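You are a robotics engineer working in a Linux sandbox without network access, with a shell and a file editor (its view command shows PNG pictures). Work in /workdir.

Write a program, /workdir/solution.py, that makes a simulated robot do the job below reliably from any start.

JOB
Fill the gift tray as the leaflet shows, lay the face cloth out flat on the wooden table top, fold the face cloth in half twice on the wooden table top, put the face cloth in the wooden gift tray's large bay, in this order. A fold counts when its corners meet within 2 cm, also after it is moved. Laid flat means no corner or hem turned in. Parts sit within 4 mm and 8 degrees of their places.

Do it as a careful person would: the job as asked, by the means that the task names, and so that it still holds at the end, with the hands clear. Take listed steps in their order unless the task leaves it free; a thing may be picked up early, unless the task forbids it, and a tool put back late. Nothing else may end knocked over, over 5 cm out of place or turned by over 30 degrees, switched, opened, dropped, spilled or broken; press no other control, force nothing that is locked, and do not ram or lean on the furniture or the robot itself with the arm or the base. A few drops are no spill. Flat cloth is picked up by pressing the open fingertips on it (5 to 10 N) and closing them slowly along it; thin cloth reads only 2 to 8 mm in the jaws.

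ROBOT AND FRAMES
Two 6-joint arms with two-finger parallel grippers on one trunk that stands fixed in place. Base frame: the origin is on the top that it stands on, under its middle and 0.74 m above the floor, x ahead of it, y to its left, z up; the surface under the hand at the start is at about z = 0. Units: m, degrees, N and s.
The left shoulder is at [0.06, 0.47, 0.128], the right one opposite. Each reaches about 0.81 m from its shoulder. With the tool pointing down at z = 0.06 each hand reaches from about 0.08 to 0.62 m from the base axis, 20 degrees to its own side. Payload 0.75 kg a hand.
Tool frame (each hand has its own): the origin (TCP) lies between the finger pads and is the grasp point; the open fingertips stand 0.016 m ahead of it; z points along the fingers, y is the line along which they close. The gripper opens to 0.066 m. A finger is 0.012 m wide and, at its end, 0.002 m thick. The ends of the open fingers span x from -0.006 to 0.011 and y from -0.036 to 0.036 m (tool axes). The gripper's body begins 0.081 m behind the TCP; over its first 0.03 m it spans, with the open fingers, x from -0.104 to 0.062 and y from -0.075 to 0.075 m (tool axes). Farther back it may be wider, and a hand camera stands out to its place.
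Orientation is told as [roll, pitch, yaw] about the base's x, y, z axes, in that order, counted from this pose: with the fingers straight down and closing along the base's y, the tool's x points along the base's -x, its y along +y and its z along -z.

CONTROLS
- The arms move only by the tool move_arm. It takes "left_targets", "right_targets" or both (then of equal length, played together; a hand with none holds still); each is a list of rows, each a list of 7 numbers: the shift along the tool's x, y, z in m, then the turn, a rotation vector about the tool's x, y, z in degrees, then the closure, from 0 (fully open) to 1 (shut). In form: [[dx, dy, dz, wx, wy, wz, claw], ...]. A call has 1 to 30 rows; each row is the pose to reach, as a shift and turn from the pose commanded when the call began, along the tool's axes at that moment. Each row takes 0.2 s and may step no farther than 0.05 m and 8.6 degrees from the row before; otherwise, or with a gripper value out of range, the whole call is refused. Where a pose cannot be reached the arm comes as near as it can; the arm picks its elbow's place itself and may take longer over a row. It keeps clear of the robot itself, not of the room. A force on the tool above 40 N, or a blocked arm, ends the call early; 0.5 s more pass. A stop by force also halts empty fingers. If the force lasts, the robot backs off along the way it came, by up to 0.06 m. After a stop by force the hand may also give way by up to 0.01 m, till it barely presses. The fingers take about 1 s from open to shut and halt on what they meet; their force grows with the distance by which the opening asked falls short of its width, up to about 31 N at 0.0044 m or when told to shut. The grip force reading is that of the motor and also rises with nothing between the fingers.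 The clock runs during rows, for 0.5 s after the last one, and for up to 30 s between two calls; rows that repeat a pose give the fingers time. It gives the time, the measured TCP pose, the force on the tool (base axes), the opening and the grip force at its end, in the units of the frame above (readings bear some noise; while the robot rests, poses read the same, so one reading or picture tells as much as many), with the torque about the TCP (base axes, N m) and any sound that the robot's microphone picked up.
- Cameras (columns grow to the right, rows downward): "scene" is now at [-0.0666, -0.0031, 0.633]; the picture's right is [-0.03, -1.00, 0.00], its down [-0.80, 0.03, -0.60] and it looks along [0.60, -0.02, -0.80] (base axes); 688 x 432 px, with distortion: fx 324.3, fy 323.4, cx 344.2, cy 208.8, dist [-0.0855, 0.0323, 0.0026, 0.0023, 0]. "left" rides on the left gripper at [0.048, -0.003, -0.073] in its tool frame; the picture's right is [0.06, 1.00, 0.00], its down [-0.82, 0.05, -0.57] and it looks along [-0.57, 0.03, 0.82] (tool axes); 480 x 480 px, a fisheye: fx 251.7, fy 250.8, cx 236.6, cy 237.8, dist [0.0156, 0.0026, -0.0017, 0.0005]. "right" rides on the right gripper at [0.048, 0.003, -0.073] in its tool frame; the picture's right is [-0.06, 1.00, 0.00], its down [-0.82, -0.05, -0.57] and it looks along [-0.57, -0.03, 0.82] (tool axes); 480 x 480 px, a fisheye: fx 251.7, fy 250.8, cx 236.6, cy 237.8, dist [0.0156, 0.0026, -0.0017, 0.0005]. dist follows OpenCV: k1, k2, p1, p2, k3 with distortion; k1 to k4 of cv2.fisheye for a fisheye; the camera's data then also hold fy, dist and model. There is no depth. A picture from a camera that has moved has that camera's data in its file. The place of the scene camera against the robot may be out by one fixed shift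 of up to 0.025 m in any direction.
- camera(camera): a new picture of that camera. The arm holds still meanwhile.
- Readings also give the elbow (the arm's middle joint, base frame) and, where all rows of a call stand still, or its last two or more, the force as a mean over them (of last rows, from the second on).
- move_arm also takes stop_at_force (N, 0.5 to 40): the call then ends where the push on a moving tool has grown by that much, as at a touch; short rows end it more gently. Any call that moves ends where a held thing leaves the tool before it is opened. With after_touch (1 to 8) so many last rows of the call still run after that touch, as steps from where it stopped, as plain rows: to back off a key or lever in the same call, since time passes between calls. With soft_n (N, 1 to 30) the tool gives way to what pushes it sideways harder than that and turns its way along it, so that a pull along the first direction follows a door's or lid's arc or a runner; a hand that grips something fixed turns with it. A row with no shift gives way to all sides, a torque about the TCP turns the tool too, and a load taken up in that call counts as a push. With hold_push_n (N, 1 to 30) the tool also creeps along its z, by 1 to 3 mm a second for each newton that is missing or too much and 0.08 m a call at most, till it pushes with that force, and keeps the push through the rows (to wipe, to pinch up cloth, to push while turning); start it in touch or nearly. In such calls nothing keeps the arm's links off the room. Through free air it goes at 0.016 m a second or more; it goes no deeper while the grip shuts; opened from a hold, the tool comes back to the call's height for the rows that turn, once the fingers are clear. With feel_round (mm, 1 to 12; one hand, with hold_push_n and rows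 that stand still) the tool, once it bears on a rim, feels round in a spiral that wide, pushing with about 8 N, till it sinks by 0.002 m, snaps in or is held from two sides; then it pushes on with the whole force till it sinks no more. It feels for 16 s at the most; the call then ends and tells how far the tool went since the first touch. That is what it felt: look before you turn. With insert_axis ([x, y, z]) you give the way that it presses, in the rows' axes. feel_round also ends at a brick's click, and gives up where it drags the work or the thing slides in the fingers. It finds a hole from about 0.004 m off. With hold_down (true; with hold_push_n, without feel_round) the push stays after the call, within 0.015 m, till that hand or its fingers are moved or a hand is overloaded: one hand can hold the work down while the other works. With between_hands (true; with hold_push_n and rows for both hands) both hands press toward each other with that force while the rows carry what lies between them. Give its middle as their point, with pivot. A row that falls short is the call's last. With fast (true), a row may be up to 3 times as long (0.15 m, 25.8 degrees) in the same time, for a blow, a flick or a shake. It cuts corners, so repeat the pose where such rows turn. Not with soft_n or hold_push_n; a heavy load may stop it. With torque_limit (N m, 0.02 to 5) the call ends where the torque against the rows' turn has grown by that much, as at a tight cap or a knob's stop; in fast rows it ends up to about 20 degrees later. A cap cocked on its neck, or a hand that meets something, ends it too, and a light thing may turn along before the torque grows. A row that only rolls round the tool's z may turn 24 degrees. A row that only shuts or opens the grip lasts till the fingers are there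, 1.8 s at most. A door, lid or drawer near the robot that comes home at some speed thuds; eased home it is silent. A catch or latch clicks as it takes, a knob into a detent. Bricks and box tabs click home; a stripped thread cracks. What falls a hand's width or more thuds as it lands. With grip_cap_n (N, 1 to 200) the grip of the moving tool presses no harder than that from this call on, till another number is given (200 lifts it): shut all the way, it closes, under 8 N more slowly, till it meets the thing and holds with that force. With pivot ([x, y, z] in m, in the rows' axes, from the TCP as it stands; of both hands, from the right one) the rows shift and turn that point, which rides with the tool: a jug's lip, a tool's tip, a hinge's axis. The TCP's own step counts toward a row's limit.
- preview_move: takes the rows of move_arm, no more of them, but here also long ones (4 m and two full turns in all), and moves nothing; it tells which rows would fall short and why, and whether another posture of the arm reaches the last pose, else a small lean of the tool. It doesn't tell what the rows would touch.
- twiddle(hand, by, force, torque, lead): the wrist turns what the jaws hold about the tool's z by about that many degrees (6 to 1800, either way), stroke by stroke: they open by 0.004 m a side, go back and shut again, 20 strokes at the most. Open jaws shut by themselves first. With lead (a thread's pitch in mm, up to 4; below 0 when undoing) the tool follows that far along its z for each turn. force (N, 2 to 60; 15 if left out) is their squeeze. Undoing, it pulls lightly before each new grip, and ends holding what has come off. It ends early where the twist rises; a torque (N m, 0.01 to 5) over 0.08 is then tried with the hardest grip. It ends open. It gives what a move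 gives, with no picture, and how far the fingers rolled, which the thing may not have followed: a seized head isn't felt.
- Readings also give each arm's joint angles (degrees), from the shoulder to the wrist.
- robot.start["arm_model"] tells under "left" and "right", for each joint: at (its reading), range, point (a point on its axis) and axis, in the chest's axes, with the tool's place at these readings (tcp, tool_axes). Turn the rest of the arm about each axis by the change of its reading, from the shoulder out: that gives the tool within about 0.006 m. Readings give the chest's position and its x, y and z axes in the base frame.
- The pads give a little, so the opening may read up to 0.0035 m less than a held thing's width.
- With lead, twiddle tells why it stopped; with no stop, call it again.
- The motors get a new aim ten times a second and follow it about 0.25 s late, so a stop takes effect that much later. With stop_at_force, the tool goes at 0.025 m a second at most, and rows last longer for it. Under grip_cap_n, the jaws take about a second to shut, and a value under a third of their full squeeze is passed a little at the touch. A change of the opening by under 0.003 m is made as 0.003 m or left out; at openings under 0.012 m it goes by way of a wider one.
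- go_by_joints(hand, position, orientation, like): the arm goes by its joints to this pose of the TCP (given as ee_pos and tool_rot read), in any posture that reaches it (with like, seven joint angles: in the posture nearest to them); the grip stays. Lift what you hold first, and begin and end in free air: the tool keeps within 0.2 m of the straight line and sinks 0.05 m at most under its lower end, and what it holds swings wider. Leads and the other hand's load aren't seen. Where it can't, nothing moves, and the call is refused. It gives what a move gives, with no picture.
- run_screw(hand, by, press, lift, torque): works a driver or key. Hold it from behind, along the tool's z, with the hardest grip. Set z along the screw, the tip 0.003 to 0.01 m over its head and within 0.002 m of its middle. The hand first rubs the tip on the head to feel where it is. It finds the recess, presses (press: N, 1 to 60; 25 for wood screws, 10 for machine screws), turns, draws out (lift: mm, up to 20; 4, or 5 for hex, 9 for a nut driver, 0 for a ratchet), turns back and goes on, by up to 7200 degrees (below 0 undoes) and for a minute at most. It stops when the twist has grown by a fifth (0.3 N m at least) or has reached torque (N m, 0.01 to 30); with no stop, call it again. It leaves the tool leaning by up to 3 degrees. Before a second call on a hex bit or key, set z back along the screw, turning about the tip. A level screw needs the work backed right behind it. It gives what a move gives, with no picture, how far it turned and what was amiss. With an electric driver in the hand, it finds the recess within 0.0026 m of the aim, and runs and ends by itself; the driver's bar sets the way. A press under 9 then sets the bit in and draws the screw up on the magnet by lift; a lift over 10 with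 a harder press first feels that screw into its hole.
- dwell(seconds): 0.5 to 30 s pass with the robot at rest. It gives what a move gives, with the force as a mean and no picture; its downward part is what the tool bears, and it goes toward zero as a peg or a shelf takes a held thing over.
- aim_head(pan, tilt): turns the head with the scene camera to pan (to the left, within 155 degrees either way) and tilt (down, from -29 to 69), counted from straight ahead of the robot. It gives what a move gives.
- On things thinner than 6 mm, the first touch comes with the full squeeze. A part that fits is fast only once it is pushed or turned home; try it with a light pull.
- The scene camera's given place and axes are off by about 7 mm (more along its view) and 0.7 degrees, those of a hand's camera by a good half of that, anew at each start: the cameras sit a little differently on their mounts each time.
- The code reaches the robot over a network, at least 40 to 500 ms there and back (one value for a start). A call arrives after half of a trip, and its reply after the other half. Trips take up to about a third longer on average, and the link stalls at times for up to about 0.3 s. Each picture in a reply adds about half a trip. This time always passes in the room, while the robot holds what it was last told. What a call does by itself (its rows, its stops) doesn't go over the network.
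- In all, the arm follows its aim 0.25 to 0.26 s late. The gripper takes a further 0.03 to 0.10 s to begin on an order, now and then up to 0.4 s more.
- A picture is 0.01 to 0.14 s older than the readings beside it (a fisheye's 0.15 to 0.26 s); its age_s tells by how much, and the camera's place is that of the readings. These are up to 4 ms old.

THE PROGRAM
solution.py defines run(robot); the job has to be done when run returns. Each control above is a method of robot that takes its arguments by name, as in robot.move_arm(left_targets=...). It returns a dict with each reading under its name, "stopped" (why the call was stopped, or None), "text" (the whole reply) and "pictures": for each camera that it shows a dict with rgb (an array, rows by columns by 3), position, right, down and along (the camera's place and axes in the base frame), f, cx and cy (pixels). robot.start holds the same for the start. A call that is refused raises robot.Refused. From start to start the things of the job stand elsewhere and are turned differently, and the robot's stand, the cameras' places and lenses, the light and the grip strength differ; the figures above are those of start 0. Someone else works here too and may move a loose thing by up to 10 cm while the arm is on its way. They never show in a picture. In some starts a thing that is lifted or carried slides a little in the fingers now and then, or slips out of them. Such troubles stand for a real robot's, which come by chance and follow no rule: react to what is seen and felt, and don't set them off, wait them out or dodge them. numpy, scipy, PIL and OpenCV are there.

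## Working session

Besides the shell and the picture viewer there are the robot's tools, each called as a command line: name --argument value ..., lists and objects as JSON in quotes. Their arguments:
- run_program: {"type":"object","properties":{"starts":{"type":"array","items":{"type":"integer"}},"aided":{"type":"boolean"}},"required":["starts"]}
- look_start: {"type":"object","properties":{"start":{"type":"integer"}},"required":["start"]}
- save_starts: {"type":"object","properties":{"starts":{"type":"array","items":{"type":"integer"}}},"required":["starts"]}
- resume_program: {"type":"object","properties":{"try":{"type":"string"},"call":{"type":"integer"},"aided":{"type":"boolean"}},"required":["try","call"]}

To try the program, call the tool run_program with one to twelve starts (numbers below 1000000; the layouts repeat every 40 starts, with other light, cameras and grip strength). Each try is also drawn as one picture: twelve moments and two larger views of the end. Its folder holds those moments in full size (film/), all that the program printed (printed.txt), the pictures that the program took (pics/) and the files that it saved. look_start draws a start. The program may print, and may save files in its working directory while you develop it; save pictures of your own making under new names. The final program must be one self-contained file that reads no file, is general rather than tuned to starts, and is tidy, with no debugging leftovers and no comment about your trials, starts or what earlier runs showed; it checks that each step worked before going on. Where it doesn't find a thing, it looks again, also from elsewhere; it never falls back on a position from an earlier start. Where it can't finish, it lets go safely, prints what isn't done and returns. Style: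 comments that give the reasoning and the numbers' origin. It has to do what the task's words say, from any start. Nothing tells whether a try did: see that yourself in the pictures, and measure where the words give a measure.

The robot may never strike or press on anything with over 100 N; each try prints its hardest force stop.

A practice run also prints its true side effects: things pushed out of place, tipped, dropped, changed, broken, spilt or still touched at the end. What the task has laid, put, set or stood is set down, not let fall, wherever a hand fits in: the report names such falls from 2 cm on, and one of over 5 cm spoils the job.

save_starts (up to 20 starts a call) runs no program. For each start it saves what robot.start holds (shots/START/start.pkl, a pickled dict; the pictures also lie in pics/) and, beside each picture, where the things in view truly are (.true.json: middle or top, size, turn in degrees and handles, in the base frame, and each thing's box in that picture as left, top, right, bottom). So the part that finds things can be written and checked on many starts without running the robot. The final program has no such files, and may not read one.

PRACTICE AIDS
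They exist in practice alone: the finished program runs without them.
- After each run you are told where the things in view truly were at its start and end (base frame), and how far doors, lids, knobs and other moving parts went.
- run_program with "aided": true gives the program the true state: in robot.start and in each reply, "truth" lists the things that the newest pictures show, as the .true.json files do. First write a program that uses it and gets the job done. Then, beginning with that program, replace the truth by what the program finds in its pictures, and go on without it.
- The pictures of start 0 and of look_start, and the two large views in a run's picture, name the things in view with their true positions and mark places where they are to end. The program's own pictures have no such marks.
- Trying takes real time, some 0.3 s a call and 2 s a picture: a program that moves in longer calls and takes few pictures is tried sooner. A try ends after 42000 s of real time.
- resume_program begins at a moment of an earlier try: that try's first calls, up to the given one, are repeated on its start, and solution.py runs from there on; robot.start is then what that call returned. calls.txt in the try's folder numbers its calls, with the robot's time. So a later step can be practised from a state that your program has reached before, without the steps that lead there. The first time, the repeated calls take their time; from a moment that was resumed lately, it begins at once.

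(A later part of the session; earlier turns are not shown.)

```bash
cd /workdir; cat src/g_outline.py src/e_cal.py src/dbgtools.py; cat tmp/cl.sh tmp/kk.py tmp/ks.py src/exp.py
```

```text
from f_parts import *
# ----------------------------------------------------------------------------
# Seeing the cloth: its outline on the table, its corners and edges.
# ----------------------------------------------------------------------------
SIDE = 0.300        # of the square cloth
LAYER = 0.006       # height that each layer adds


def line_through(points):
    """Middle, direction (first point to last) and largest deviation of the best line."""
    middle = points.mean(0)
    direction = np.linalg.svd(points - middle, full_matrices=False)[2][0]
    direction = direction * np.sign(direction @ (points[-1] - points[0]) + 1e-12)
    return middle, direction, np.abs((points - middle) @ left_of(direction)).max()


def left_of(v):
    return vec(-v[1], v[0])


def crossing(first, second):
    (a, u, _), (b, v, _) = first, second
    return a + u * ((b - a) @ left_of(v)) / (u @ left_of(v) + 1e-12)


class Corner:
    """A convex corner.  Going round counter-clockwise, one edge comes in and one goes out."""

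    def __init__(self, coming, going):
        self.xy = crossing(coming, going)
        self.edges = going[1], -coming[1]               # both pointing away from it
        self.inward = unit(going[1] - coming[1])
        self.angle = wrap(heading(self.edges[1]) - heading(self.edges[0]))
        self.rough = coming[2] + going[2]

    def inside(self, depth):
        return self.xy + depth * self.inward


class Outline:
    """The cloth's footprint as one picture shows it, for cloth between the heights z0 and z1.

    Only the part within `reach` of `around`, along x and y, is traced.
    """
    STEP = 0.002

    def __init__(self, view, z0=0.0, z1=LAYER, around=(0.3, 0.0), reach=0.8):
        count, labels, stats, _ = cv2.connectedComponentsWithStats(
            cv2.morphologyEx(view.mask(is_purple), cv2.MORPH_OPEN, np.ones((3, 3))))
        if count < 2 or stats[1:, 4].max() < 300:
            raise Trouble('the face cloth is not in sight')
        patch = (labels == 1 + stats[1:, 4].argmax()).astype(np.uint8)
        # Blue over green is +0.28 on the cloth and -0.17 on wood, in sun or shade; the edge lies half way.
        green, blue = view.rgb[..., 1], view.rgb[..., 2]
        purple = np.where(cv2.dilate(patch, np.ones((5, 5))), (blue - green) / (blue + green + 20) - 0.05, -0.2)
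        pixels = np.stack(np.meshgrid(*map(np.arange, patch.shape[::-1])), -1)
        dark = cv2.blur(view.rgb.max(-1), (5, 5)) < 62
        hidden = cv2.dilate(((dark & (patch == 0)) | ~view.shows(pixels, 2)).astype(np.uint8), np.ones((9, 9)))
        # The silhouette is the footprint smeared along the line of sight; what the views
        # of it on the lowest and the highest level have in common is the footprint.
        spots = view.on_level(pixels[patch > 0][::7], z0)[:, :2]
        origin, end = np.clip([spots.min(0) - 0.02, spots.max(0) + 0.02], vec(*around) - reach, vec(*around) + reach)
        if min(end - origin) < 0.02:
            raise Trouble('the face cloth is not where it was')
        grid = origin + 0.001 * np.stack(np.meshgrid(*map(np.arange, (end - origin) / 0.001)), -1)
        levels = [view.project(np.dstack([grid, np.full(grid.shape[:2], z)])) for z in (z0, z1)]
        inside = np.min([view.sample(level, purple.astype(np.float32)) for level in levels], 0) > 0
        contours = cv2.findContours(inside.astype(np.uint8), cv2.RETR_EXTERNAL, cv2.CHAIN_APPROX_NONE)[0]
        if not contours:
            raise Trouble('the face cloth is not in sight')
        contour = max(contours, key=cv2.contourArea)
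        self.area = cv2.contourArea(contour) * 1e-6
        ring = contour[::int(np.sign(cv2.contourArea(contour, True))) or 1, 0]
        ring = origin + 0.001 * np.mean([np.roll(ring, k, 0) for k in range(-2, 3)], 0)
        run = np.r_[0, np.cumsum(np.linalg.norm(np.diff(ring, axis=0), axis=1))]
        self.points = np.column_stack([np.interp(np.arange(0, run[-1], self.STEP), run, c) for c in ring.T])
        seen = view.project(np.column_stack([self.points, np.full(len(self.points), (z0 + z1) / 2)]))
        # It isn't the cloth's own edge where a finger or a border cuts it off.
        self.clear = (view.sample(seen[None], hidden)[0] == 0) & (np.abs(self.points - around).max(1) < reach - 0.003)
        self.middle = self.points.mean(0)
        self.corners = self.find_corners()

    def stretch(self, start, near, far):
        """The line through the outline between two distances from point `start`; None if it is hidden."""
        ks = (start + np.arange(round(near / self.STEP), round(far / self.STEP) + 1)) % len(self.points)
        return line_through(self.points[ks[self.clear[ks]]]) if self.clear[ks].mean() > 0.6 else None

    def find_corners(self):
        """Corners of about a right angle, judged by the edges from 8 to 50 mm away."""
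        before, after = (np.roll(self.points, k, 0) - self.points for k in (12, -12))
        bend = np.sum(unit(before) * unit(after), 1)
        corners = []
        for i in np.flatnonzero((bend > -0.5) & (bend >= np.max([np.roll(bend, k) for k in range(-12, 13)], 0))):
            coming, going = self.stretch(i, -0.05, -0.008), self.stretch(i, 0.008, 0.05)
            if coming and going:
                corner = Corner(coming, going)
                if 60 < corner.angle < 115 and np.linalg.norm(corner.xy - self.points[i]) < 0.012:
                    corners.append(corner)
        return corners

    def corner_near(self, xy, within=0.03):
        near = [c for c in self.corners if np.linalg.norm(c.xy - xy) < within]
        return min(near, key=lambda c: np.linalg.norm(c.xy - xy), default=None)

    def deviation(self, a, b):
        """How far the outline strays at most from the straight edge between two points."""
        way = a + np.linspace(0.05, 0.95, 30)[:, None] * (b - a)
        return np.linalg.norm(way[:, None] - self.points, axis=2).min(1).max()

    def extent(self, origin, direction, within):
        """How far the outline reaches from `origin` along `direction`, in a strip of half-width `within`."""
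        along, across = (self.points - origin) @ direction, (self.points - origin) @ left_of(direction)
        strip = (np.abs(across) < within) & (along > 0)
        if (strip & self.clear).sum() < within / self.STEP:
            raise Trouble("the face cloth's edge is hidden")
        return np.median(along[strip & self.clear])
from d_arm import *
# ----------------------------------------------------------------------------
# Calibration.  Fingers and cameras lie millimetres and degrees from where they
# are read, but the pockets leave little more than 1 mm a side.  The tray, whose
# shape is known, serves as the target for all three cameras.
# ----------------------------------------------------------------------------
HEAD = dict(pan=8, tilt=55)     # shows the tray and the whole free table at once
REST = {'left': pose((0.31, 0.60, 0.24), down(0)), 'right': pose((0.33, -0.52, 0.26), down(0))}


def park(body, *arms):
    """Takes the hands up and aside, out of the head camera's way."""
    goals = {}
    for arm in [arm for arm in arms if arm.aim is not REST[arm.side]]:
        up = arm.aim.copy()
        up[2, 3] = max(up[2, 3], 0.14)
        goals[arm] = [(up if arm.reaches(up) else None, None), (REST[arm.side], None)]
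    if goals and body.move(goals):
        raise Trouble('an arm is held up')
    for arm in goals:
        body.rejoin(arm, REST[arm.side])


def find_tray(view, rest=()):
    """The tray's pose by the view's camera pose; that may be well off, so the tray may come out tilted."""
    T, share = search(view, TRAY, (0.004, 0.03), range(0, 360, 10), list(rest), tilt=4, rise=0.015)
    return T if share > 0.4 else None


def levelled(T):
    return flat_pose(T[:2, 3], 0, yaw_of(T))


def find_mount(arm, view):
    """Where the camera sits on its hand, from where it sees the fingertips."""
    fingers = arm.fingers(view.tool)

    def mount(x):
        return pose(x) @ arm.told_mount

    x, [(share, _)] = fit([view], lambda x: [(view.tool @ mount(x), fingers)], [0.005] * 3, (30, 20, 12, 6, 3, 2))
    log('mount', arm.side, mm(x), '%.2f' % share); keep(view, fingers, 'mount')  #dbg
    if share > 0.6:
        arm.mount = mount(x)
    view.T = view.tool @ arm.mount
    return share > 0.6


def solve_errors(body, tray, head, shots):
    """Fits the tray's pose, the head camera's and the arms' errors to the head's view and the hands' shots.

    Gives the tray's pose, or None if the pictures don't agree, as when it was moved between them.
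    """
    mounts = {arm: arm.mount for arm in body.arms}
    views = [head] + [view for _, view in shots]
    fingers = [arm.fingers(np.eye(4)) for arm, _ in shots]
    # Tray: shift, turn.  Head: shift, turn.  Each arm: joint zeros, a shift, the camera's turn
    # about the fingertips and its remaining shift.
    spread = np.r_[0.03, 0.03, 2, [0.015] * 3, [0.7] * 3,
                   np.tile([1, 0.5, 0.5, 2.5, 2, 2] + [0.003] * 3 + [0.4] * 3 + [0.0004] * 3, 2)]

    def arrange(x):
        placed = (TRAY, nudged(tray, np.r_[x[:2], 0, 0, 0, x[2]]))
        for arm, e in zip(body.arms, x[9:].reshape(2, -1)):
            arm.zero_errors, arm.shift = e[:6], e[6:9]
            arm.mount = nudged(pose(FINGERTIP), np.r_[e[12:], e[9:12]]) @ pose(-FINGERTIP) @ mounts[arm]
        tools = [arm.true(view.read) for arm, view in shots]
        return [(nudged(head.told, x[3:9]), [placed])] + [
            (tool @ arm.mount, [placed] + [(model, tool) for model, _ in own])
            for tool, (arm, _), own in zip(tools, shots, fingers)]

    # First bring the pink insert to where each picture shows it (to 3 pixels), then fit the edges.
    seen = [view.project(apply(match(view, TRAY, [tray], [], 45)[0], TRAY.pivot)) for view in views]

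    def coarse(z):
        gaps = [view.project(apply(scene[0][1], TRAY.pivot), camera) - pixel
                for view, (camera, scene), pixel in zip(views, arrange(z * spread), seen)]
        return np.r_[np.ravel(gaps) / 3, z]

    start = least_squares(coarse, np.zeros(len(spread)), loss='soft_l1', max_nfev=15).x * spread
    x, met = fit(views, arrange, spread, (10, 6, 4, 2, 2), start)
    for i, (view, (_, scene)) in enumerate(zip(views, arrange(x))): keep(view, scene, 'cal%d' % i)  #dbg
    agreed = min(share for share, _ in met) > 0.45
    body.scene_pose, [(_, tray)] = arrange(x * agreed)[0]
    for arm in body.arms:
        arm.aim = arm.pose
        log('cal', arm.side, arm.zero_errors.round(1), mm(arm.shift), mmdeg(offset(arm.mount, arm.told_mount)))  #dbg
    log('met', ' '.join('%.2f/%d' % m for m in met), 'tray', mm(tray[:2, 3]), '%.1f' % yaw_of(tray), 'head', mmdeg(x[3:9]))  #dbg
    return tray if agreed else None


def calibrate(body):
    """Finds the true poses of hands and cameras.  Gives the tray's pose."""
    left, right = body.arms
    park(body, left, right)
    for pan in (HEAD['pan'], HEAD['pan'], 35, -25):
        body.robot.aim_head(pan=pan, tilt=HEAD['tilt'])
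        body.scene_pose = None
        tray = find_tray(body.look())
        if tray is None:
            continue
        tray = levelled(tray)
        x, y = apply(tray, TRAY.pivot / 2)[:2]
        # Views from several sides tell the joints' errors apart; the last ones are from where the cloth is folded.
        stations = {left: [((x - 0.02, y, 0.20), down(0)), ((x, y + 0.06, 0.17), down(-70)),
                           ((x - 0.03, y - 0.03, 0.15), down(0, 15)), ((x, y - 0.12, 0.17), down(60)),
                           ((0.26, 0.10, 0.16), down(70))],
                    right: [((0.36, -0.08, 0.24), down(95, 15, 95)), ((0.27, 0.04, 0.19), down(85, 10, 85)),
                            ((0.18, -0.04, 0.25), down(70, 10, 70))]}
        shots, mounted = [], set()
        for arm in body.arms:
            for T in [pose(p, R) for p, R in stations[arm] if arm.reaches(pose(p, R))]:
                body.go(arm, T, opening=FULL_OPENING)
                shots.append((arm, body.look(arm)))
                if arm not in mounted and find_mount(*shots[-1]):
                    mounted.add(arm)
            park(body, arm)
        body.robot.aim_head(**HEAD)
        tray = solve_errors(body, tray, body.look(), shots) if len(mounted) == 2 else None
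        if tray is not None:
            return tray
    raise Trouble('the gift tray was not found')
"""Development only: logging and overlays."""
import time, pickle
_f=None; _t0=time.time(); KEPT=[]; STATE={'calls':0,'time':0,'truth':{}}
def log(*a):
    global _f
    if _f is None: _f=open('log.txt','w')
    print('%3d %5.1f'%(STATE['calls'],STATE['time']),*a,file=_f,flush=True)
def mm(v): return '['+' '.join('%.1f'%(1000*x) for x in v)+']'
def mmdeg(d): return mm(d[:3])+'('+' '.join('%.1f'%x for x in d[3:])+')'
def keep(view,scene,tag,fitted=(0,),marks=()):
    im=np.clip(view.rgb,0,255).astype(np.uint8)[:,:,::-1].copy(); k=2
    im=cv2.resize(im,None,fx=k,fy=k,interpolation=cv2.INTER_CUBIC)
    pt=lambda a:tuple(int(round(((q+.5)*k-.5)*16)) for q in a)
    for w in (fitted if scene else ()):
        P,n,f,wt=find_edges(view,[scene[w]]+scene[:w]+scene[w+1:],2); u=view.project(apply(scene[w][1],P))
        for a,b in zip(u,f):
            g=np.linalg.norm(a-b); cv2.circle(im,pt(a),20,(0,0,255) if np.isnan(g) else (0,255,0) if g<1 else (0,255,255),-1,cv2.LINE_AA,4)
    for i,P in enumerate(marks):
        for a in view.project(np.atleast_2d(P)): cv2.circle(im,pt(a),36,[(0,255,0),(0,0,255),(255,255,0),(0,255,255)][i%4],-1,cv2.LINE_AA,4)
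    if view.fisheye: im=cv2.rotate(im,cv2.ROTATE_180)
    KEPT.append(tag); cv2.imwrite('k%03d_%s.jpg'%(STATE['calls'],tag.replace(' ','')),im,[1,88])
class Spy:
    def __init__(s,robot):
        s._r=robot; s.start=robot.start; s.Refused=robot.Refused; s._see(robot.start)
        s._f=None if isinstance(robot,Replay) else open('rec.pkl','wb'); s._rec('start',{},robot.start)
    def _rec(s,n,k,r):
        if s._f: pickle.dump((n,k,dict(r)),s._f); s._f.flush()
    def _see(s,r):
        STATE['time']=r.get('time',STATE['time']); STATE['reply']=r
        for t in r.get('truth') or []: STATE['truth'][t['name']]=t
    def __getattr__(s,n):
        f=getattr(s._r,n)
        def g(**k):
            r=f(**k); STATE['calls']+=1; s._see(r); s._rec(n,k,r); return r
        return g
def checkpoint(name,*objs):
    body=objs[0]; r=body.robot; body.robot=None; pickle.dump((STATE['calls'],objs),open('cp_%s.pkl'%name,'wb')); body.robot=r; log('CHECKPOINT',name)
def restore(robot,path):
    n,objs=pickle.load(open('/workdir/runs/'+path,'rb')); objs[0].robot=Spy(robot); STATE['calls']=n; return objs
def truth(name):
    return STATE['truth'].get(name)
def records(run):
    import glob
    f=open(sorted(glob.glob('/workdir/runs/%s*/rec.pkl'%run))[-1],'rb'); out=[]
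    while True:
        try: out.append(pickle.load(f))
        except EOFError: return out
class Replay:
    Refused=KeyError
    def __init__(s,run,skip=0): s.r=records(run); s.i=skip; s.start=s.r[skip][2]
    def __getattr__(s,n):
        def g(**k):
            s.i+=1; m,_,r=s.r[s.i]; assert m==n,(s.i,m,n); return r
        return g
def keep_outline(view,o,tag,z=0.003,marks=()):
    """the picture rectified to the table, seen from above (x up, y left)"""
    m=o.middle; n=260; k=0.001
    g=np.stack(np.meshgrid(np.arange(-n,n),np.arange(-n,n)),-1); P=np.dstack([m[0]-g[...,1]*k,m[1]-g[...,0]*k,np.full(g.shape[:2],z)])
    im=np.clip(view.sample(view.project(P)),0,255).astype(np.uint8)[:,:,::-1].copy()
    pt=lambda p:(int(round(n-(p[1]-m[1])/k)),int(round(n-(p[0]-m[0])/k)))
    for p,c in zip(o.points[::2],o.clear[::2]): cv2.circle(im,pt(p),0,(0,255,0) if c else (0,0,255),-1)
    for c in o.corners: cv2.line(im,pt(c.xy),pt(c.inside(.02)),(0,255,255),1); cv2.putText(im,'%.0f/%.1f'%(c.angle,c.rough*1000),pt(c.inside(.03)),0,.4,(255,255,255),1)
    for i,p in enumerate(marks): cv2.circle(im,pt(p),2,[(0,255,0),(0,0,255),(255,255,0),(0,255,255)][i%4],-1)
    cv2.imwrite('k%03d_%s.jpg'%(STATE['calls'],tag.replace(' ','')),im,[1,90])
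def true_corners():
    t=truth('face cloth'); return None if t is None else np.array(t['own_corners'])
def note_cloth(tag,view,o):
    C=true_corners(); keep_outline(view,o,tag,marks=[] if C is None else C)
    if C is not None:
        near=[(int(np.linalg.norm(C[:,:2]-c.xy,axis=1).argmin()),c) for c in o.corners]
        log('  see',tag,'area %.4f'%o.area,' '.join('c%d%s'%(i,mm(c.xy-C[i,:2])) for i,c in near),'| true',(C*1000).round().astype(int).tolist(),truth('face cloth').get('lies_open'))
def note_head(body,tag):
    v=body.look()
    try: note_cloth(tag,v,Outline(v))
    except Trouble: pass
def rel(tag):
    C=true_corners(); D=max(np.linalg.norm(a[:2]-b[:2]) for a in C for b in C); t=truth('face cloth')
    log('REL',tag,((C-C[3])*1000).round().astype(int)[:3].tolist(),mm(C[3]),'max %.0f'%(D*1000),'top',t['top_z'],t.get('lies_open'))
# cl.sh run [pattern] : cloth summary
for d in /workdir/runs/$1_start*; do echo == $d; grep -E "${2:-flatten|pinched [lr]|REL|TROUBLE|fold1 held|fold2 hem|left the}" $d/log.txt | cut -c1-${3:-150}; done
import sys,glob,cv2,numpy as np,os
# kk.py run pattern[,pattern] maxcols H : one row per start, pictures in time order
rows=[]; H=int(sys.argv[4]); n=int(sys.argv[3])
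for run in sorted(glob.glob(f'/workdir/runs/{sys.argv[1]}*')):
    fs=sorted({f for p in sys.argv[2].split(',') for f in glob.glob(f'{run}/k*{p}.jpg')}); skip=int(sys.argv[5]) if len(sys.argv)>5 else 0; ims=[]
    for f in fs[skip:][:n]:
        im=cv2.imread(f); h,w=im.shape[:2]
        if w!=h: im=im[:int(h*.9),int(w*.3):int(w*.3+h*.9)]
        im=cv2.resize(im,(H,H),interpolation=cv2.INTER_AREA); cv2.putText(im,run.split('start')[-1]+' '+os.path.basename(f)[1:-4],(4,14),0,.45,(0,255,255),1); ims.append(im)
    rows.append(np.hstack(ims+[np.zeros((H,H,3),np.uint8)]*(n-len(ims))))
cv2.imwrite('/workdir/tmp/m.png',np.vstack(rows))
import sys,glob,cv2,numpy as np,os
# ks.py run pattern[,pattern] cols H [crop x0,y0,x1,y1 as fractions]
run=sorted(glob.glob(f'/workdir/runs/{sys.argv[1]}*'))[-1]; fs=[f for p in sys.argv[2].split(',') for f in sorted(glob.glob(f'{run}/k*{p}*.jpg'))]
cols=int(sys.argv[3]); H=int(sys.argv[4]); ims=[]
for f in fs[:24]:
    im=cv2.imread(f); h,w=im.shape[:2]
    c=eval(sys.argv[5]) if len(sys.argv)>5 and w!=h else eval(sys.argv[6]) if len(sys.argv)>6 and w==h else (0,0,1,1)
    im=im[int(c[1]*h):int(c[3]*h),int(c[0]*w):int(c[2]*w)]
    k=H/max(im.shape[:2]); im=cv2.resize(im,None,fx=k,fy=k,interpolation=cv2.INTER_AREA); o=np.zeros((H,H,3),np.uint8); o[:im.shape[0],:im.shape[1]]=im[:H,:H]
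    cv2.putText(o,os.path.basename(f)[1:-4],(4,16),0,.55,(0,255,255),2); ims.append(o)
while len(ims)%cols: ims.append(np.zeros_like(ims[0]))
cv2.imwrite('/workdir/tmp/m.png',np.vstack([np.hstack(ims[i:i+cols]) for i in range(0,len(ims),cols)]))
"""experiment helpers on top of prog"""
from prog import *
def resume0(robot):
    body,tray=restore(robot,'024_start0/cp_cal.pkl'); STATE['calls']=0
    for arm,p in ((body.left,(0.25,0.38,0.2)),(body.right,(0.25,-0.42,0.2))):
        arm.update(robot.start); arm.command=pose(p,down(0)); arm.aim=arm.pose; arm.claw=claw_for(arm.width)
    body.robot.aim_head(**HEAD); return body,tray
def cloth(body,tag,arm=None):
    v=body.look(arm); t=truth('face cloth'); C=np.array(t['own_corners']); keep(v,[],tag,marks=[c for c in C] if arm is None else [])
    D=max(np.linalg.norm(a[:2]-b[:2]) for a in C for b in C)
    log('CLOTH',tag,((C-C[3])*1000).round().astype(int)[:3].tolist(),C[3],'max %.0f'%(D*1000),'top',t['top_z'],t.get('lies_open')); return C
def F(arm): return np.round(STATE['reply'].get(arm.side+'_force',[0,0,0]),1)
def tipped(xy,z,R): return pose(at(xy,z),R)@pose(-FINGERTIP)
def pinch(body,goals,op,push=7,cap=14,rows=5,final=0.0):
    """goals {arm:(xy,R)}"""
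    body.move({a:[(tipped(xy,0.08,R),op),(tipped(xy,0.03,R),op)] for a,(xy,R) in goals.items()}); body.settle(list(goals),0.0015,4)
    for a,(xy,R) in goals.items():
        body.go(a,tipped(xy,-0.012,R),step=0.004,stop_at_force=5,touching=True); log('touch',mm(apply(a.pose,FINGERTIP)),F(a))
    s=body.move({a:[(None,final)] for a in goals},rows=rows,hold_push_n=push,grip_cap_n=cap)
    for a in goals: log('pinched',a.width,mm(apply(a.pose,FINGERTIP)),s)
def straddle(robot,depth=0.025,op=0.066,push=4,cap=14,hang=0.22,lean0=0,lean1=0,start=0.20,zend=0.012,rel=0.05,watch=True,inset=0.008):
    body,tray=resume0(robot); L,Rr=body.arms
    C=cloth(body,'start'); c=C[:,:2].mean(0); h=-45; u=toward(h)
    if watch: body.go(Rr,pose((0.14,-0.12,0.07),down(75,35,75)))
    R=down(h); g=c+depth*u
    pinch(body,{L:(g,R)},op,push,cap); cloth(body,'pinched',L); cloth(body,'pinched',Rr)
    body.go(L,tipped(g+0.01*u,0.06,down(h,lean0/2,h+180)),tipped(g+0.06*u,0.15,down(h,lean0,h+180)),step=0.02); cloth(body,'lift',Rr)
    body.go(L,tipped(g+0.11*u+(0,0.05),hang+0.03,down(h,lean0,h+180)),step=0.02); cloth(body,'hang',Rr); park(body,Rr)
    bay=apply(tray,at(LARGE_BAY,0))[:2]; e=bay-(0.111-depth-inset)*u
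    Rl=down(h,lean1,h+180)
    body.go(L,tipped(e+start*u,hang+0.07,Rl),step=0.03); cloth(body,'over')
    body.go(L,tipped(e+start*u,hang-0.02,Rl),step=0.02); cloth(body,'touch'); cloth(body,'touch',L)
    body.go(L,tipped(e+0.6*start*u,hang-0.07,Rl),step=0.015); cloth(body,'half'); 
    body.go(L,tipped(e+0.03*u,0.06,down(h,lean1/2,h+180)),tipped(e,0.025,R),tipped(e,zend,R),step=0.012); cloth(body,'laid',L)
    body.move({L:[(None,rel)]},rows=4); cloth(body,'open',L)
    body.go(L,tipped(e,0.07,R),step=0.006); cloth(body,'up',L)
    body.go(L,tipped(e+0.03*u,0.13,R)); cloth(body,'up2',L)
    park(body,L); cloth(body,'end')
def resume(robot,path):
    """restore the calibration from a checkpoint and take the arms from where they are"""
    objs=restore(robot,path); body=objs[0]; STATE['calls']=0
    r=body.robot.dwell(seconds=0.5)
    for arm in body.arms:
        arm.update(r); arm.command=arm.read; arm.aim=arm.pose; arm.claw=claw_for(arm.width) if arm.width>0.02 else 1.0
        body.rejoin(arm,arm.pose)
    return objs
```

```bash
cd /workdir; cat src/f_parts.py; sed -n 1,158p src/a_geom.py
```

```text
from e_cal import *
# ----------------------------------------------------------------------------
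# Filling the tray, in the leaflet's order: the dish into the oblong pocket, the
# soap onto the dish, the tin into the round pocket, all with their tops up.
# ----------------------------------------------------------------------------
LEAN = 15           # the hand leans back from the leaflet, which stands right behind the parts
GRIP_DEPTH = 0.012  # fingertips below a part's top: they stay clear of the rim that it goes into
GRIP_FORCE = 14     # some twenty times a part's weight, and gentle on the soap
CARRY_HEIGHT = 0.055    # of a part's foot: just over the tray's walls and the other parts


class Part:
    def __init__(self, name, model, width, height, areas, spot, seat, rim):
        self.name, self.model, self.width, self.height = name, model, width, height
        self.areas = areas                          # of its colour patch, m2
        self.spot, self.seat, self.rim = spot, seat, rim    # its place in the tray; heights of floor and rim there
        self.round = model is TIN
        self.pose = None                            # where it was seen last


class Filler:
    def __init__(self, body, tray):
        self.body, self.arm, self.tray = body, body.left, tray
        self.dish, self.soap, self.tin = self.parts = [
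            Part('soap dish', DISH, 0.0555, 0.032, (0.001, 0.014), OBLONG_POCKET, FLOOR, INSERT_TOP),
            Part('soap', SOAP, 0.043, 0.026, (0.0004, 0.008), OBLONG_POCKET, FLOOR + SLATS, FLOOR + 0.032),
            Part('tin', TIN, 0.046, 0.034, (0.0003, 0.003), ROUND_POCKET, FLOOR, INSERT_TOP)]

    # ---- seeing ----

    def others(self, part=None):
        return [(TRAY, self.tray)] + [(p.model, p.pose) for p in self.parts if p is not part and p.pose is not None]

    def track_tray(self, view, extra):
        """Brings the tray's pose up to date, as this very camera sees it."""
        rest = self.others()[1:] + extra
        T, share, count = fit_pose(view, TRAY, self.tray, rest, 0.003, 0.4, 1, (6, 4, 2, 2))
        log('   tray %.2f %d' % (share, count), mmdeg(offset(T, self.tray)))  #dbg
        if share < 0.4 or count < 40:
            return False
        for part in self.parts:
            if self.in_place(part):
                part.pose = T @ np.linalg.inv(self.tray) @ part.pose
        self.tray = T
        return True

    def place_of(self, part, near):
        """The part's pose in its place, turned as little as may be from the pose `near`."""
        base = self.tray @ pose(at(part.spot, part.seat))
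        if part is self.soap and self.in_place(self.dish):
            seen = np.linalg.inv(self.tray) @ self.dish.pose
            base = self.tray @ flat_pose(seen[:2, 3], part.seat, yaw_of(seen))
        spin = yaw_of(np.linalg.inv(base) @ near)
        return base @ pose(np.zeros(3), turn(UP * (spin if part.round else 180 * round(spin / 180))))

    def in_place(self, part):
        """Seated, with a margin to the 4 mm and 8 degrees that are allowed."""
        if part.pose is None:
            return False
        d = offset(part.pose, self.place_of(part, part.pose))
        return np.linalg.norm(d[:2]) < 0.0032 and abs(d[2]) < 0.0025 and np.linalg.norm(d[3:]) < 5

    def find(self, view, part, extra=()):
        T, share = search(view, part.model, part.areas, [0] if part.round else range(0, 180, 15),
                          self.others(part) + list(extra), z=0.006, tilt=6, rise=0.008)
        log('find', part.name, '%.2f' % share, None if T is None else mm(T[:3, 3]))  #dbg
        return T if share > 0.45 and -0.015 < T[2, 3] < 0.055 else None

    def survey(self):
        """Looks for the tray and the parts that are not yet in it, with the head."""
        park(self.body, self.arm)
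        view = self.body.look()
        _, share, _ = fit_pose(view, TRAY, self.tray, self.others()[1:], 0.001, 0.1, 0.3, (2,))
        if share < 0.5:
            found = find_tray(view)
            if found is not None:
                moved = levelled(found) @ np.linalg.inv(self.tray)
                for part in [p for p in self.parts if self.in_place(p)]:
                    part.pose = moved @ part.pose
                self.tray = levelled(found)
        for part in [p for p in self.parts if not self.in_place(p)]:
            part.pose = None
            part.pose = self.find(view, part)

    def follow(self, view, part, guess, reach):
        """Fits the part near where it should be.  None if it isn't there."""
        rest = self.others(part) + self.arm.fingers(view.tool)
        spin = 0.01 if part.round else 4
        best = fit_pose(view, part.model, guess, rest, 0.004, 4, spin)
        if best[1] < 0.6:
            spins = [0] if part.round else [0, -12, 12]
            start = match(view, part.model, [guess @ pose(np.zeros(3), turn(UP * a)) for a in spins], rest, reach)[0]
            best = max(best, fit_pose(view, part.model, start, rest, 0.008, 8, 2 * spin, (14, 10, 6, 4, 2, 2)),
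                       key=lambda result: result[1])
        log('   see', part.name, '%.2f %d' % best[1:], mmdeg(offset(best[0], guess)), 'tilt %.1f' % tilt_of(best[0])); keep(view, [(part.model, best[0])] + rest, part.name, (0, 1))  #dbg
        return best[0] if best[1] > 0.45 and best[2] > 20 else None

    # ---- picking ----

    def clearance(self, tool, opening, part):
        """Least gap between the fingers and the things around."""
        points = apply(tool, finger_model(opening, -0.025, 0.016).points)
        return min((apply(np.linalg.inv(T), points) @ s.normals.T - s.levels).max(1).min()
                   for model, T in self.others(part) for s in model.solids[:1])

    def choose_grip(self, part, opening):
        """The tool's pose in the part's frame: across its width, where the fingers have room."""
        outward = heading(part.pose[:3, 3] - self.arm.shoulder)
        grips = []
        for spin in range(0, 360, 15) if part.round else (90, 270):
            for lean in (LEAN, 25, 5):
                grip = pose(UP * (part.height - GRIP_DEPTH), down(spin, lean, spin)) @ pose(-FINGERTIP)
                tool = part.pose @ grip
                if all(self.arm.reaches(pose(UP * z) @ tool) for z in (0, 0.08)):
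                    awkward = (abs(wrap(heading(-tool[:2, 0]) - outward / 2)) + 4 * abs(lean - LEAN)
                               + 0.2 * np.linalg.norm(offset(tool, self.arm.aim)[3:]))
                    grips.append((min(self.clearance(tool, opening, part), 0.006) - 0.00004 * awkward, grip))
        if not grips:
            raise Trouble('the %s is out of reach' % part.name)
        return max(grips, key=lambda g: g[0])[1]

    def travel(self, T, height, **options):
        """Up to `height` (of the TCP), across, and down to T."""
        here = self.arm.aim
        return self.body.go(self.arm, pose(UP * max(0, height - here[2, 3])) @ here,
                            pose(UP * max(0, height - T[2, 3])) @ T, T, **options)

    def pick(self, part):
        """Takes the part.  Gives its pose in the tool frame, or None if it wasn't there to be taken."""
        body, arm = self.body, self.arm
        opening = min(part.width + 0.012, FULL_OPENING)
        # Look from 6 cm above, then with the fingertips just over its top, till it lies between them.
        rise = 0.065
        for _ in range(6):
            if rise > 0.05:
                grip = self.choose_grip(part, opening)
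                self.travel(pose(UP * rise) @ part.pose @ grip, 0.10, opening=opening)
            else:
                body.go(arm, pose(rise * part.pose[:3, 2]) @ part.pose @ grip)
                body.settle([arm])
            view = body.look(arm)
            before, part.pose = part.pose, self.follow(view, part, part.pose, 30)
            if part.pose is None:
                part.pose, rise = self.find(view, part, arm.fingers(view.tool)), 0.065
                if part.pose is None:
                    return None
                continue
            d = offset(part.pose @ grip, before @ grip)
            if rise < 0.05 and np.linalg.norm(d[:3]) < 0.003 and np.linalg.norm(d[3:]) < 5:
                break
            if np.linalg.norm(d[:3]) < 0.02:
                grip, rise = self.choose_grip(part, opening) if rise > 0.05 else grip, GRIP_DEPTH + 0.012
        else:
            return None
        stopped = body.go(arm, part.pose @ grip, step=0.005, stop_at_force=8)
        if not stopped or np.linalg.norm(offset(arm.pose, part.pose @ grip)[:3]) < 0.004:
            body.grip([arm], 0, grip_cap_n=GRIP_FORCE)
            if self.holds(part):
                held, part.pose = np.linalg.inv(arm.pose) @ part.pose, None
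                held[1, 3] -= apply(held, UP * (part.height - GRIP_DEPTH))[1]   # the jaws have centred it
                return held
        self.let_go(part)
        return None

    def holds(self, part):
        return abs(self.arm.width - part.width + 0.001) < 0.004     # the pads give, so it reads a little less

    def let_go(self, part):
        self.body.grip([self.arm], max(part.width + 0.011, self.arm.width))
        self.body.go(self.arm, pose(UP * 0.05) @ self.arm.pose, step=0.012)

    # ---- placing ----

    def see_held(self, part, held):
        """The held part and the tray in one picture, so that the camera's own errors drop out."""
        if not self.holds(part):
            return None
        view = self.body.look(self.arm)
        T = self.follow(view, part, view.tool @ held, 40)
        if T is not None:
            held = np.linalg.inv(view.tool) @ T
        self.tray_seen = self.track_tray(view, [(part.model, view.tool @ held)] + self.arm.fingers(view.tool))
        return held

    def lower(self, seat):
        """Down to the touch.  The joints' friction scatters the hand by more than the clearance,
        so a part that the rim holds up is stirred about under a light push till it slips in."""
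        body, arm = self.body, self.arm
        body.go(arm, seat, step=0.0025, stop_at_force=5, touching=True)
        for angle in (0, 90):
            if arm.pose[2, 3] > seat[2, 3] + 0.0045:
                aside = 0.0035 * at(toward(yaw_of(self.tray) + 90 + angle), 0)
                body.go(arm, *[pose(k * aside + 0.001 * UP) @ seat for k in (1, -1, 0)], step=0.002, touching=True)

    def put(self, part, held):
        """Sets the held part into its place and lets go."""
        body, arm = self.body, self.arm
        # It is turned so that the hand ends up facing ahead, as near as the part's symmetry allows.
        ahead = pose(np.zeros(3), down(0, LEAN)) @ held
        bias = np.zeros(3)

        def tool_at(z):
            return pose(bias + UP * (z - part.seat)) @ self.place_of(part, ahead) @ np.linalg.inv(held)

        z = over = CARRY_HEIGHT + 0.01 * (part is not self.dish)
        hover = part.rim + 0.003
        self.travel(tool_at(over), tool_at(over)[2, 3], step=0.025)
        for _ in range(16):
            held = self.see_held(part, held)
            if held is None:
                return
            d = offset(arm.pose @ held, self.place_of(part, arm.pose @ held))
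            log('put', part.name, mmdeg(d), mm(bias))  #dbg
            if z < hover:
                highest = apply(arm.pose @ held, part.model.solids[0].low)[:, 2].max() - self.tray[2, 3]
                if np.linalg.norm(d[:2]) < 0.005 and highest < part.rim - 0.002:
                    break
                # Caught on the rim, it tips toward the side where there is room.
                tipped = at((arm.pose @ held)[:2, 2] - self.tray[:2, 2], 0)
                bias = np.clip(bias + np.clip(tipped / 0.04, -1, 1) * 0.001, -0.003, 0.003)
            if z == hover and self.tray_seen and np.linalg.norm((d[:3] - bias)[:2]) < 0.0015 and np.linalg.norm(d[3:]) < 2:
                z = part.seat - 0.002       # aimed a little low, to make sure of the touch
                self.lower(tool_at(z))
            else:
                z = hover if self.tray_seen else over
                body.go(arm, tool_at(z), step=0.012)
                body.settle([arm], 0.001, 5)
        else:
            body.go(arm, pose(-UP * 0.06) @ arm.aim, step=0.004, stop_at_force=5, touching=True)
        part.pose = arm.pose @ held
        self.let_go(part)
        view = body.look(arm)
        self.track_tray(view, arm.fingers(view.tool))
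        part.pose = self.follow(view, part, part.pose, 30)

    def fill(self):
        self.survey()
        for part in self.parts:
            for _ in range(6):
                if part.pose is None:
                    self.survey()
                if self.in_place(part):
                    break
                held = None if part.pose is None else self.pick(part)
                if held is not None:
                    self.put(part, held)
                    log('RESULT', part.name, None if part.pose is None else mmdeg(offset(part.pose, self.place_of(part, part.pose))))  #dbg
            if not self.in_place(part):
                raise Trouble('the %s is not in its place' % part.name)
import cv2
import numpy as np
from scipy.optimize import least_squares
from scipy.spatial.transform import Rotation

# ----------------------------------------------------------------------------
# Geometry.  Poses are 4 x 4 matrices in the base frame; angles are degrees.
# ----------------------------------------------------------------------------
FINGERS_DOWN = np.diag([-1.0, 1.0, -1.0])     # tool axes at roll = pitch = yaw = 0
UP = np.array([0.0, 0.0, 1.0])


def vec(*values):
    return np.array(values, float)


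def unit(v):
    v = np.asarray(v, float)
    return v / np.maximum(np.linalg.norm(v, axis=-1, keepdims=True), 1e-12)


def at(xy, z):
    return vec(xy[0], xy[1], z)


def heading(v):
    return float(np.degrees(np.arctan2(v[1], v[0])))


def toward(angle):
    return vec(np.cos(np.radians(angle)), np.sin(np.radians(angle)))


def wrap(angle, period=360.0):
    return (angle + period / 2) % period - period / 2


def turn(rotvec):
    return Rotation.from_rotvec(rotvec, degrees=True).as_matrix()


def rotvec_of(R):
    return Rotation.from_matrix(R).as_rotvec(degrees=True)


def pose(p, R=None):
    T = np.eye(4)
    T[:3, 3] = p
    if R is not None:
        T[:3, :3] = R
    return T


def flat_pose(xy, z, yaw):
    return pose(at(xy, z), turn(UP * yaw))


def yaw_of(T):
    return heading(T[:2, 0])


def tilt_of(T):
    return float(np.degrees(np.arccos(np.clip(T[2, 2], -1, 1))))


def apply(T, points):
    return points @ T[:3, :3].T + T[:3, 3]


def nudged(T, d):
    """T shifted by d[:3] and turned about its own origin by d[3:], both in base axes."""
    return pose(T[:3, 3] + d[:3], turn(d[3:6]) @ T[:3, :3])


def offset(T, T0):
    """The d for which nudged(T0, d) is T."""
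    return np.r_[T[:3, 3] - T0[:3, 3], rotvec_of(T[:3, :3] @ T0[:3, :3].T)]


def tool_axes(rpy):
    return Rotation.from_euler('xyz', rpy, degrees=True).as_matrix() @ FINGERS_DOWN


def down(yaw, lean=0.0, lean_heading=0.0):
    """Tool axes with the fingers down, their tips swung by `lean` toward a heading."""
    return turn(lean * at(toward(lean_heading - 90), 0)) @ tool_axes([0, 0, yaw])


# ----------------------------------------------------------------------------
# Pictures
# ----------------------------------------------------------------------------
def tints(rgb):
    """Redness and blueness (logs of the ratios to green, blind to shade) and the light."""
    rgb = rgb + 4
    return np.log(rgb[..., 0] / rgb[..., 1]), np.log(rgb[..., 2] / rgb[..., 1]), rgb.max(-1)


class View:
    """One picture with its lens and the pose of its camera."""

    def __init__(self, picture):
        self.rgb = np.asarray(picture['rgb'], np.float32)
        axes = np.column_stack([picture['right'], picture['down'], picture['along']])
        self.told = pose(picture['position'], Rotation.from_matrix(axes).as_matrix())
        self.T = self.told.copy()
        self.focal = vec(picture['f'], picture.get('fy', picture['f']))
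        self.centre = vec(picture['cx'], picture['cy'])
        self.K = np.array([[self.focal[0], 0, self.centre[0]],
                           [0, self.focal[1], self.centre[1]], [0, 0, 1]])
        self.fisheye = 'fish' in str(picture.get('model'))
        self.dist = vec(*picture.get('dist', [0] * 5))

    def project(self, points, T=None):
        """Pixels of base-frame points (far outside the picture if behind the lens)."""
        T = self.T if T is None else T
        c = (points - T[:3, 3]) @ T[:3, :3]
        xy, z = c[..., :2], c[..., 2:]
        if self.fisheye:
            r = np.maximum(np.linalg.norm(xy, axis=-1, keepdims=True), 1e-9)
            a = np.minimum(np.arctan2(r, z), 1.5)
            m = xy / r * a * np.polyval([*self.dist[3::-1], 1], a * a)
        else:
            k1, k2, p1, p2, k3 = self.dist
            xy = np.clip(xy / np.maximum(z, 1e-6), -1.6, 1.6)
            x, y = xy[..., :1], xy[..., 1:]
            r2 = x * x + y * y
            m = xy * np.polyval([k3, k2, k1, 1], r2) + np.concatenate(
                [2 * p1 * x * y + p2 * (r2 + 2 * x * x), p1 * (r2 + 2 * y * y) + 2 * p2 * x * y], -1)
        return m * self.focal + self.centre

    def rays(self, pixels):
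        """Unit directions of pixels in the base frame."""
        pixels = np.asarray(pixels, float).reshape(-1, 1, 2)
        undistort = cv2.fisheye.undistortPoints if self.fisheye else cv2.undistortPoints
        m = undistort(pixels, self.K, self.dist)[:, 0] if len(pixels) else pixels[:, 0]
        return unit(np.column_stack([m, np.ones(len(m))])) @ self.T[:3, :3].T

    def on_level(self, pixels, z):
        """Where the pixels' rays meet the level plane at height z."""
        d, c = self.rays(pixels), self.T[:3, 3]
        return c + d * ((z - c[2]) / np.minimum(d[:, 2:], -1e-3))

    def shows(self, pixels, margin=4):
        h, w = self.rgb.shape[:2]
        u, v = pixels[..., 0], pixels[..., 1]
        inside = (u > margin) & (v > margin) & (u < w - 1 - margin) & (v < h - 1 - margin)
        if self.fisheye:        # the lens's image circle ends 1.07 rad off its axis
            inside &= np.linalg.norm((pixels - self.centre) / self.focal, axis=-1) < 1.05
        return inside

    def sample(self, pixels, image=None):
        image = self.rgb if image is None else image
        pixels = pixels.astype(np.float32)
        return cv2.remap(image, pixels[..., 0], pixels[..., 1], cv2.INTER_LINEAR,
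                         borderMode=cv2.BORDER_REPLICATE)

    def mask(self, test):
        return test(*tints(cv2.GaussianBlur(self.rgb, (0, 0), 0.8))).astype(np.uint8)
```

View /workdir/start0/pics/000_scene.png

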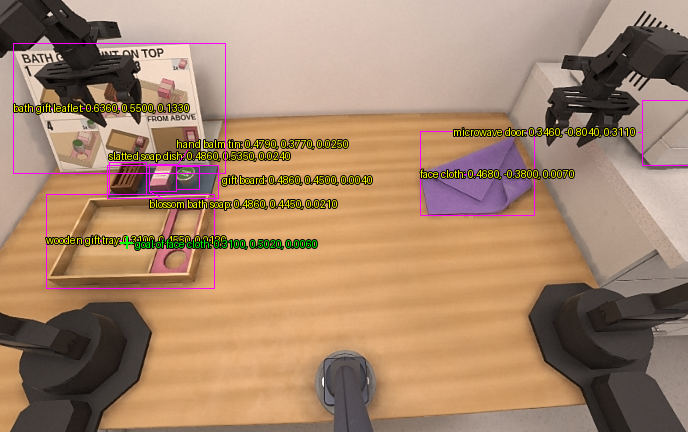

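```bash
cd /workdir; ls runs | tail -20; python3 tmp/kk.py 03[1-5]_start0 over 5 300; for r in 031 032 033 034; do sh tmp/cl.sh $r 'see over|pinched [lr]|TROUBLE' 220 | head -14; done
```

```text
026_start9
027_start0
028_start0
029_start0
030_start0
030_start33
030_start36
031_start0
031_start33
031_start36
032_start0
033_start0
033_start33
033_start36
034_start0
034_start33
034_start36
035_start0
035_start33
035_start36
== /workdir/runs/031_start0
 39  54.2   see over area 0.0525 c3[3.0 -1.5] | true [[454, -430, 8], [617, -527, 24], [384, -352, 8], [354, -215, 3]] 0.63
 49  68.0 pinched right w 0.0000 [2.4 0.8 15.1]
 61  84.6 pinched right w 0.0051 [2.0 2.2 5.5]
 67  95.6   see over area 0.0562 c3[0.7 1.3] c0[3.1 -2.2] | true [[189, -193, 3], [462, -268, 24], [264, -55, 9], [241, 78, 4]] 0.66
 79 115.1 pinched left w 0.0051 [2.7 -4.5 2.6]
 79 115.1 pinched right w 0.0048 [2.9 4.4 5.0]
 87 131.6   see over area 0.0821 c1[0.0 0.8] c2[-1.8 -0.3] c3[2.4 0.1] | true [[150, -206, 17], [441, -222, 3], [445, 79, 3], [148, 78, 3]] 0.98
 97 149.0 pinched right w 0.0051 [1.2 6.3 4.3]
== /workdir/runs/031_start33
 39  58.3   see over area 0.0528 c3[4.4 -1.9] | true [[414, -529, 8], [600, -563, 24], [320, -480, 8], [244, -362, 3]] 0.62
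 48  73.2 pinched right w 0.0047 [1.1 0.2 5.6]
 54  85.0   see over area 0.0578 c3[0.7 2.4] c0[2.4 -1.6] | true [[146, -193, 3], [402, -307, 24], [241, -64, 9], [242, 66, 3]] 0.66
 66 104.4 pinched left w 0.0000 [2.5 -4.0 3.9]
== /workdir/runs/032_start0
== /workdir/runs/033_start0
 39  53.8   see over area 0.0524 c3[3.9 -0.9] | true [[454, -430, 8], [617, -527, 24], [384, -352, 8], [354, -215, 3]] 0.63
 50  72.3   see over area 0.0529 c3[2.3 -0.1] | true [[333, -158, 8], [486, -270, 24], [273, -71, 8], [251, 66, 3]] 0.62
 63  91.0   see over area 0.0529 c3[2.4 -0.9] | true [[330, -152, 8], [484, -264, 24], [270, -66, 8], [246, 71, 3]] 0.62
 78 111.4   see over area 0.0529 c3[2.5 -1.0] | true [[330, -152, 8], [484, -264, 24], [270, -66, 8], [246, 71, 3]] 0.62
 92 130.8   see over area 0.0529 c3[3.0 -1.0] | true [[330, -152, 8], [484, -264, 24], [270, -66, 8], [246, 72, 3]] 0.62
107 151.3   see over area 0.0530 c3[3.0 -1.1] | true [[330, -152, 8], [484, -264, 24], [270, -66, 8], [246, 72, 3]] 0.62
122 171.6   see over area 0.0529 c3[3.1 -1.0] | true [[330, -152, 8], [484, -264, 24], [270, -66, 8], [246, 72, 3]] 0.62
137 192.1   see over area 0.0530 c3[1.8 -0.9] | true [[330, -152, 8], [484, -264, 24], [270, -66, 8], [246, 71, 3]] 0.62
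149 207.6 TROUBLE the face cloth is not laid flat
== /workdir/runs/033_start33
 39  58.3   see over area 0.0528 c3[2.3 -1.8] | true [[414, -529, 8], [600, -563, 24], [320, -480, 8], [244, -362, 3]] 0.62
 50  78.2   see over area 0.0528 c3[1.0 0.7] | true [[298, -154, 8], [437, -286, 24], [253, -60, 9], [243, 72, 3]] 0.61
 63  97.9   see over area 0.0528 c3[1.2 -0.1] | true [[298, -154, 8], [437, -286, 24], [253, -60, 9], [243, 73, 3]] 0.61
== /workdir/runs/034_start0
 39  54.2   see over area 0.0525 c3[3.6 -1.0] | true [[454, -430, 8], [617, -527, 24], [384, -352, 8], [354, -215, 3]] 0.63
 48  68.5 pinched right w 0.0054 [381.4 -233.0 5.0] 10.5
 56  81.5   see over area 0.0527 c3[3.3 -0.7] | true [[316, -158, 8], [469, -276, 24], [264, -68, 8], [251, 71, 3]] 0.62
 56  81.5 TROUBLE the right hand cannot reach [0.28 0.05 0.15]
== /workdir/runs/034_start33
 39  59.0   see over area 0.0528 c3[2.6 -2.4] | true [[414, -529, 8], [600, -563, 24], [320, -480, 8], [244, -362, 3]] 0.62
 46  71.0 pinched right w 0.0053 [273.9 -369.0 5.0] 13.0
 54  85.2   see over area 0.0530 c3[6.3 0.1] | true [[266, -159, 8], [385, -312, 24], [238, -59, 8], [253, 75, 3]] 0.61
 54  85.2 TROUBLE the right hand cannot reach [0.28 0.05 0.15]
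== /workdir/runs/034_start36
 39  61.2   see over area 0.0531 c3[-4.1 -1.1] | true [[415, -400, 8], [537, -544, 24], [374, -302, 8], [391, -163, 3]] 0.62
 49  78.8 pinched right w 0.0052 [409.6 -183.1 5.1] 10.6
 57  92.5   see over area 0.0528 c3[-4.7 -0.1] | true [[316, -159, 8], [466, -281, 24], [266, -68, 8], [257, 71, 3]] 0.62
```

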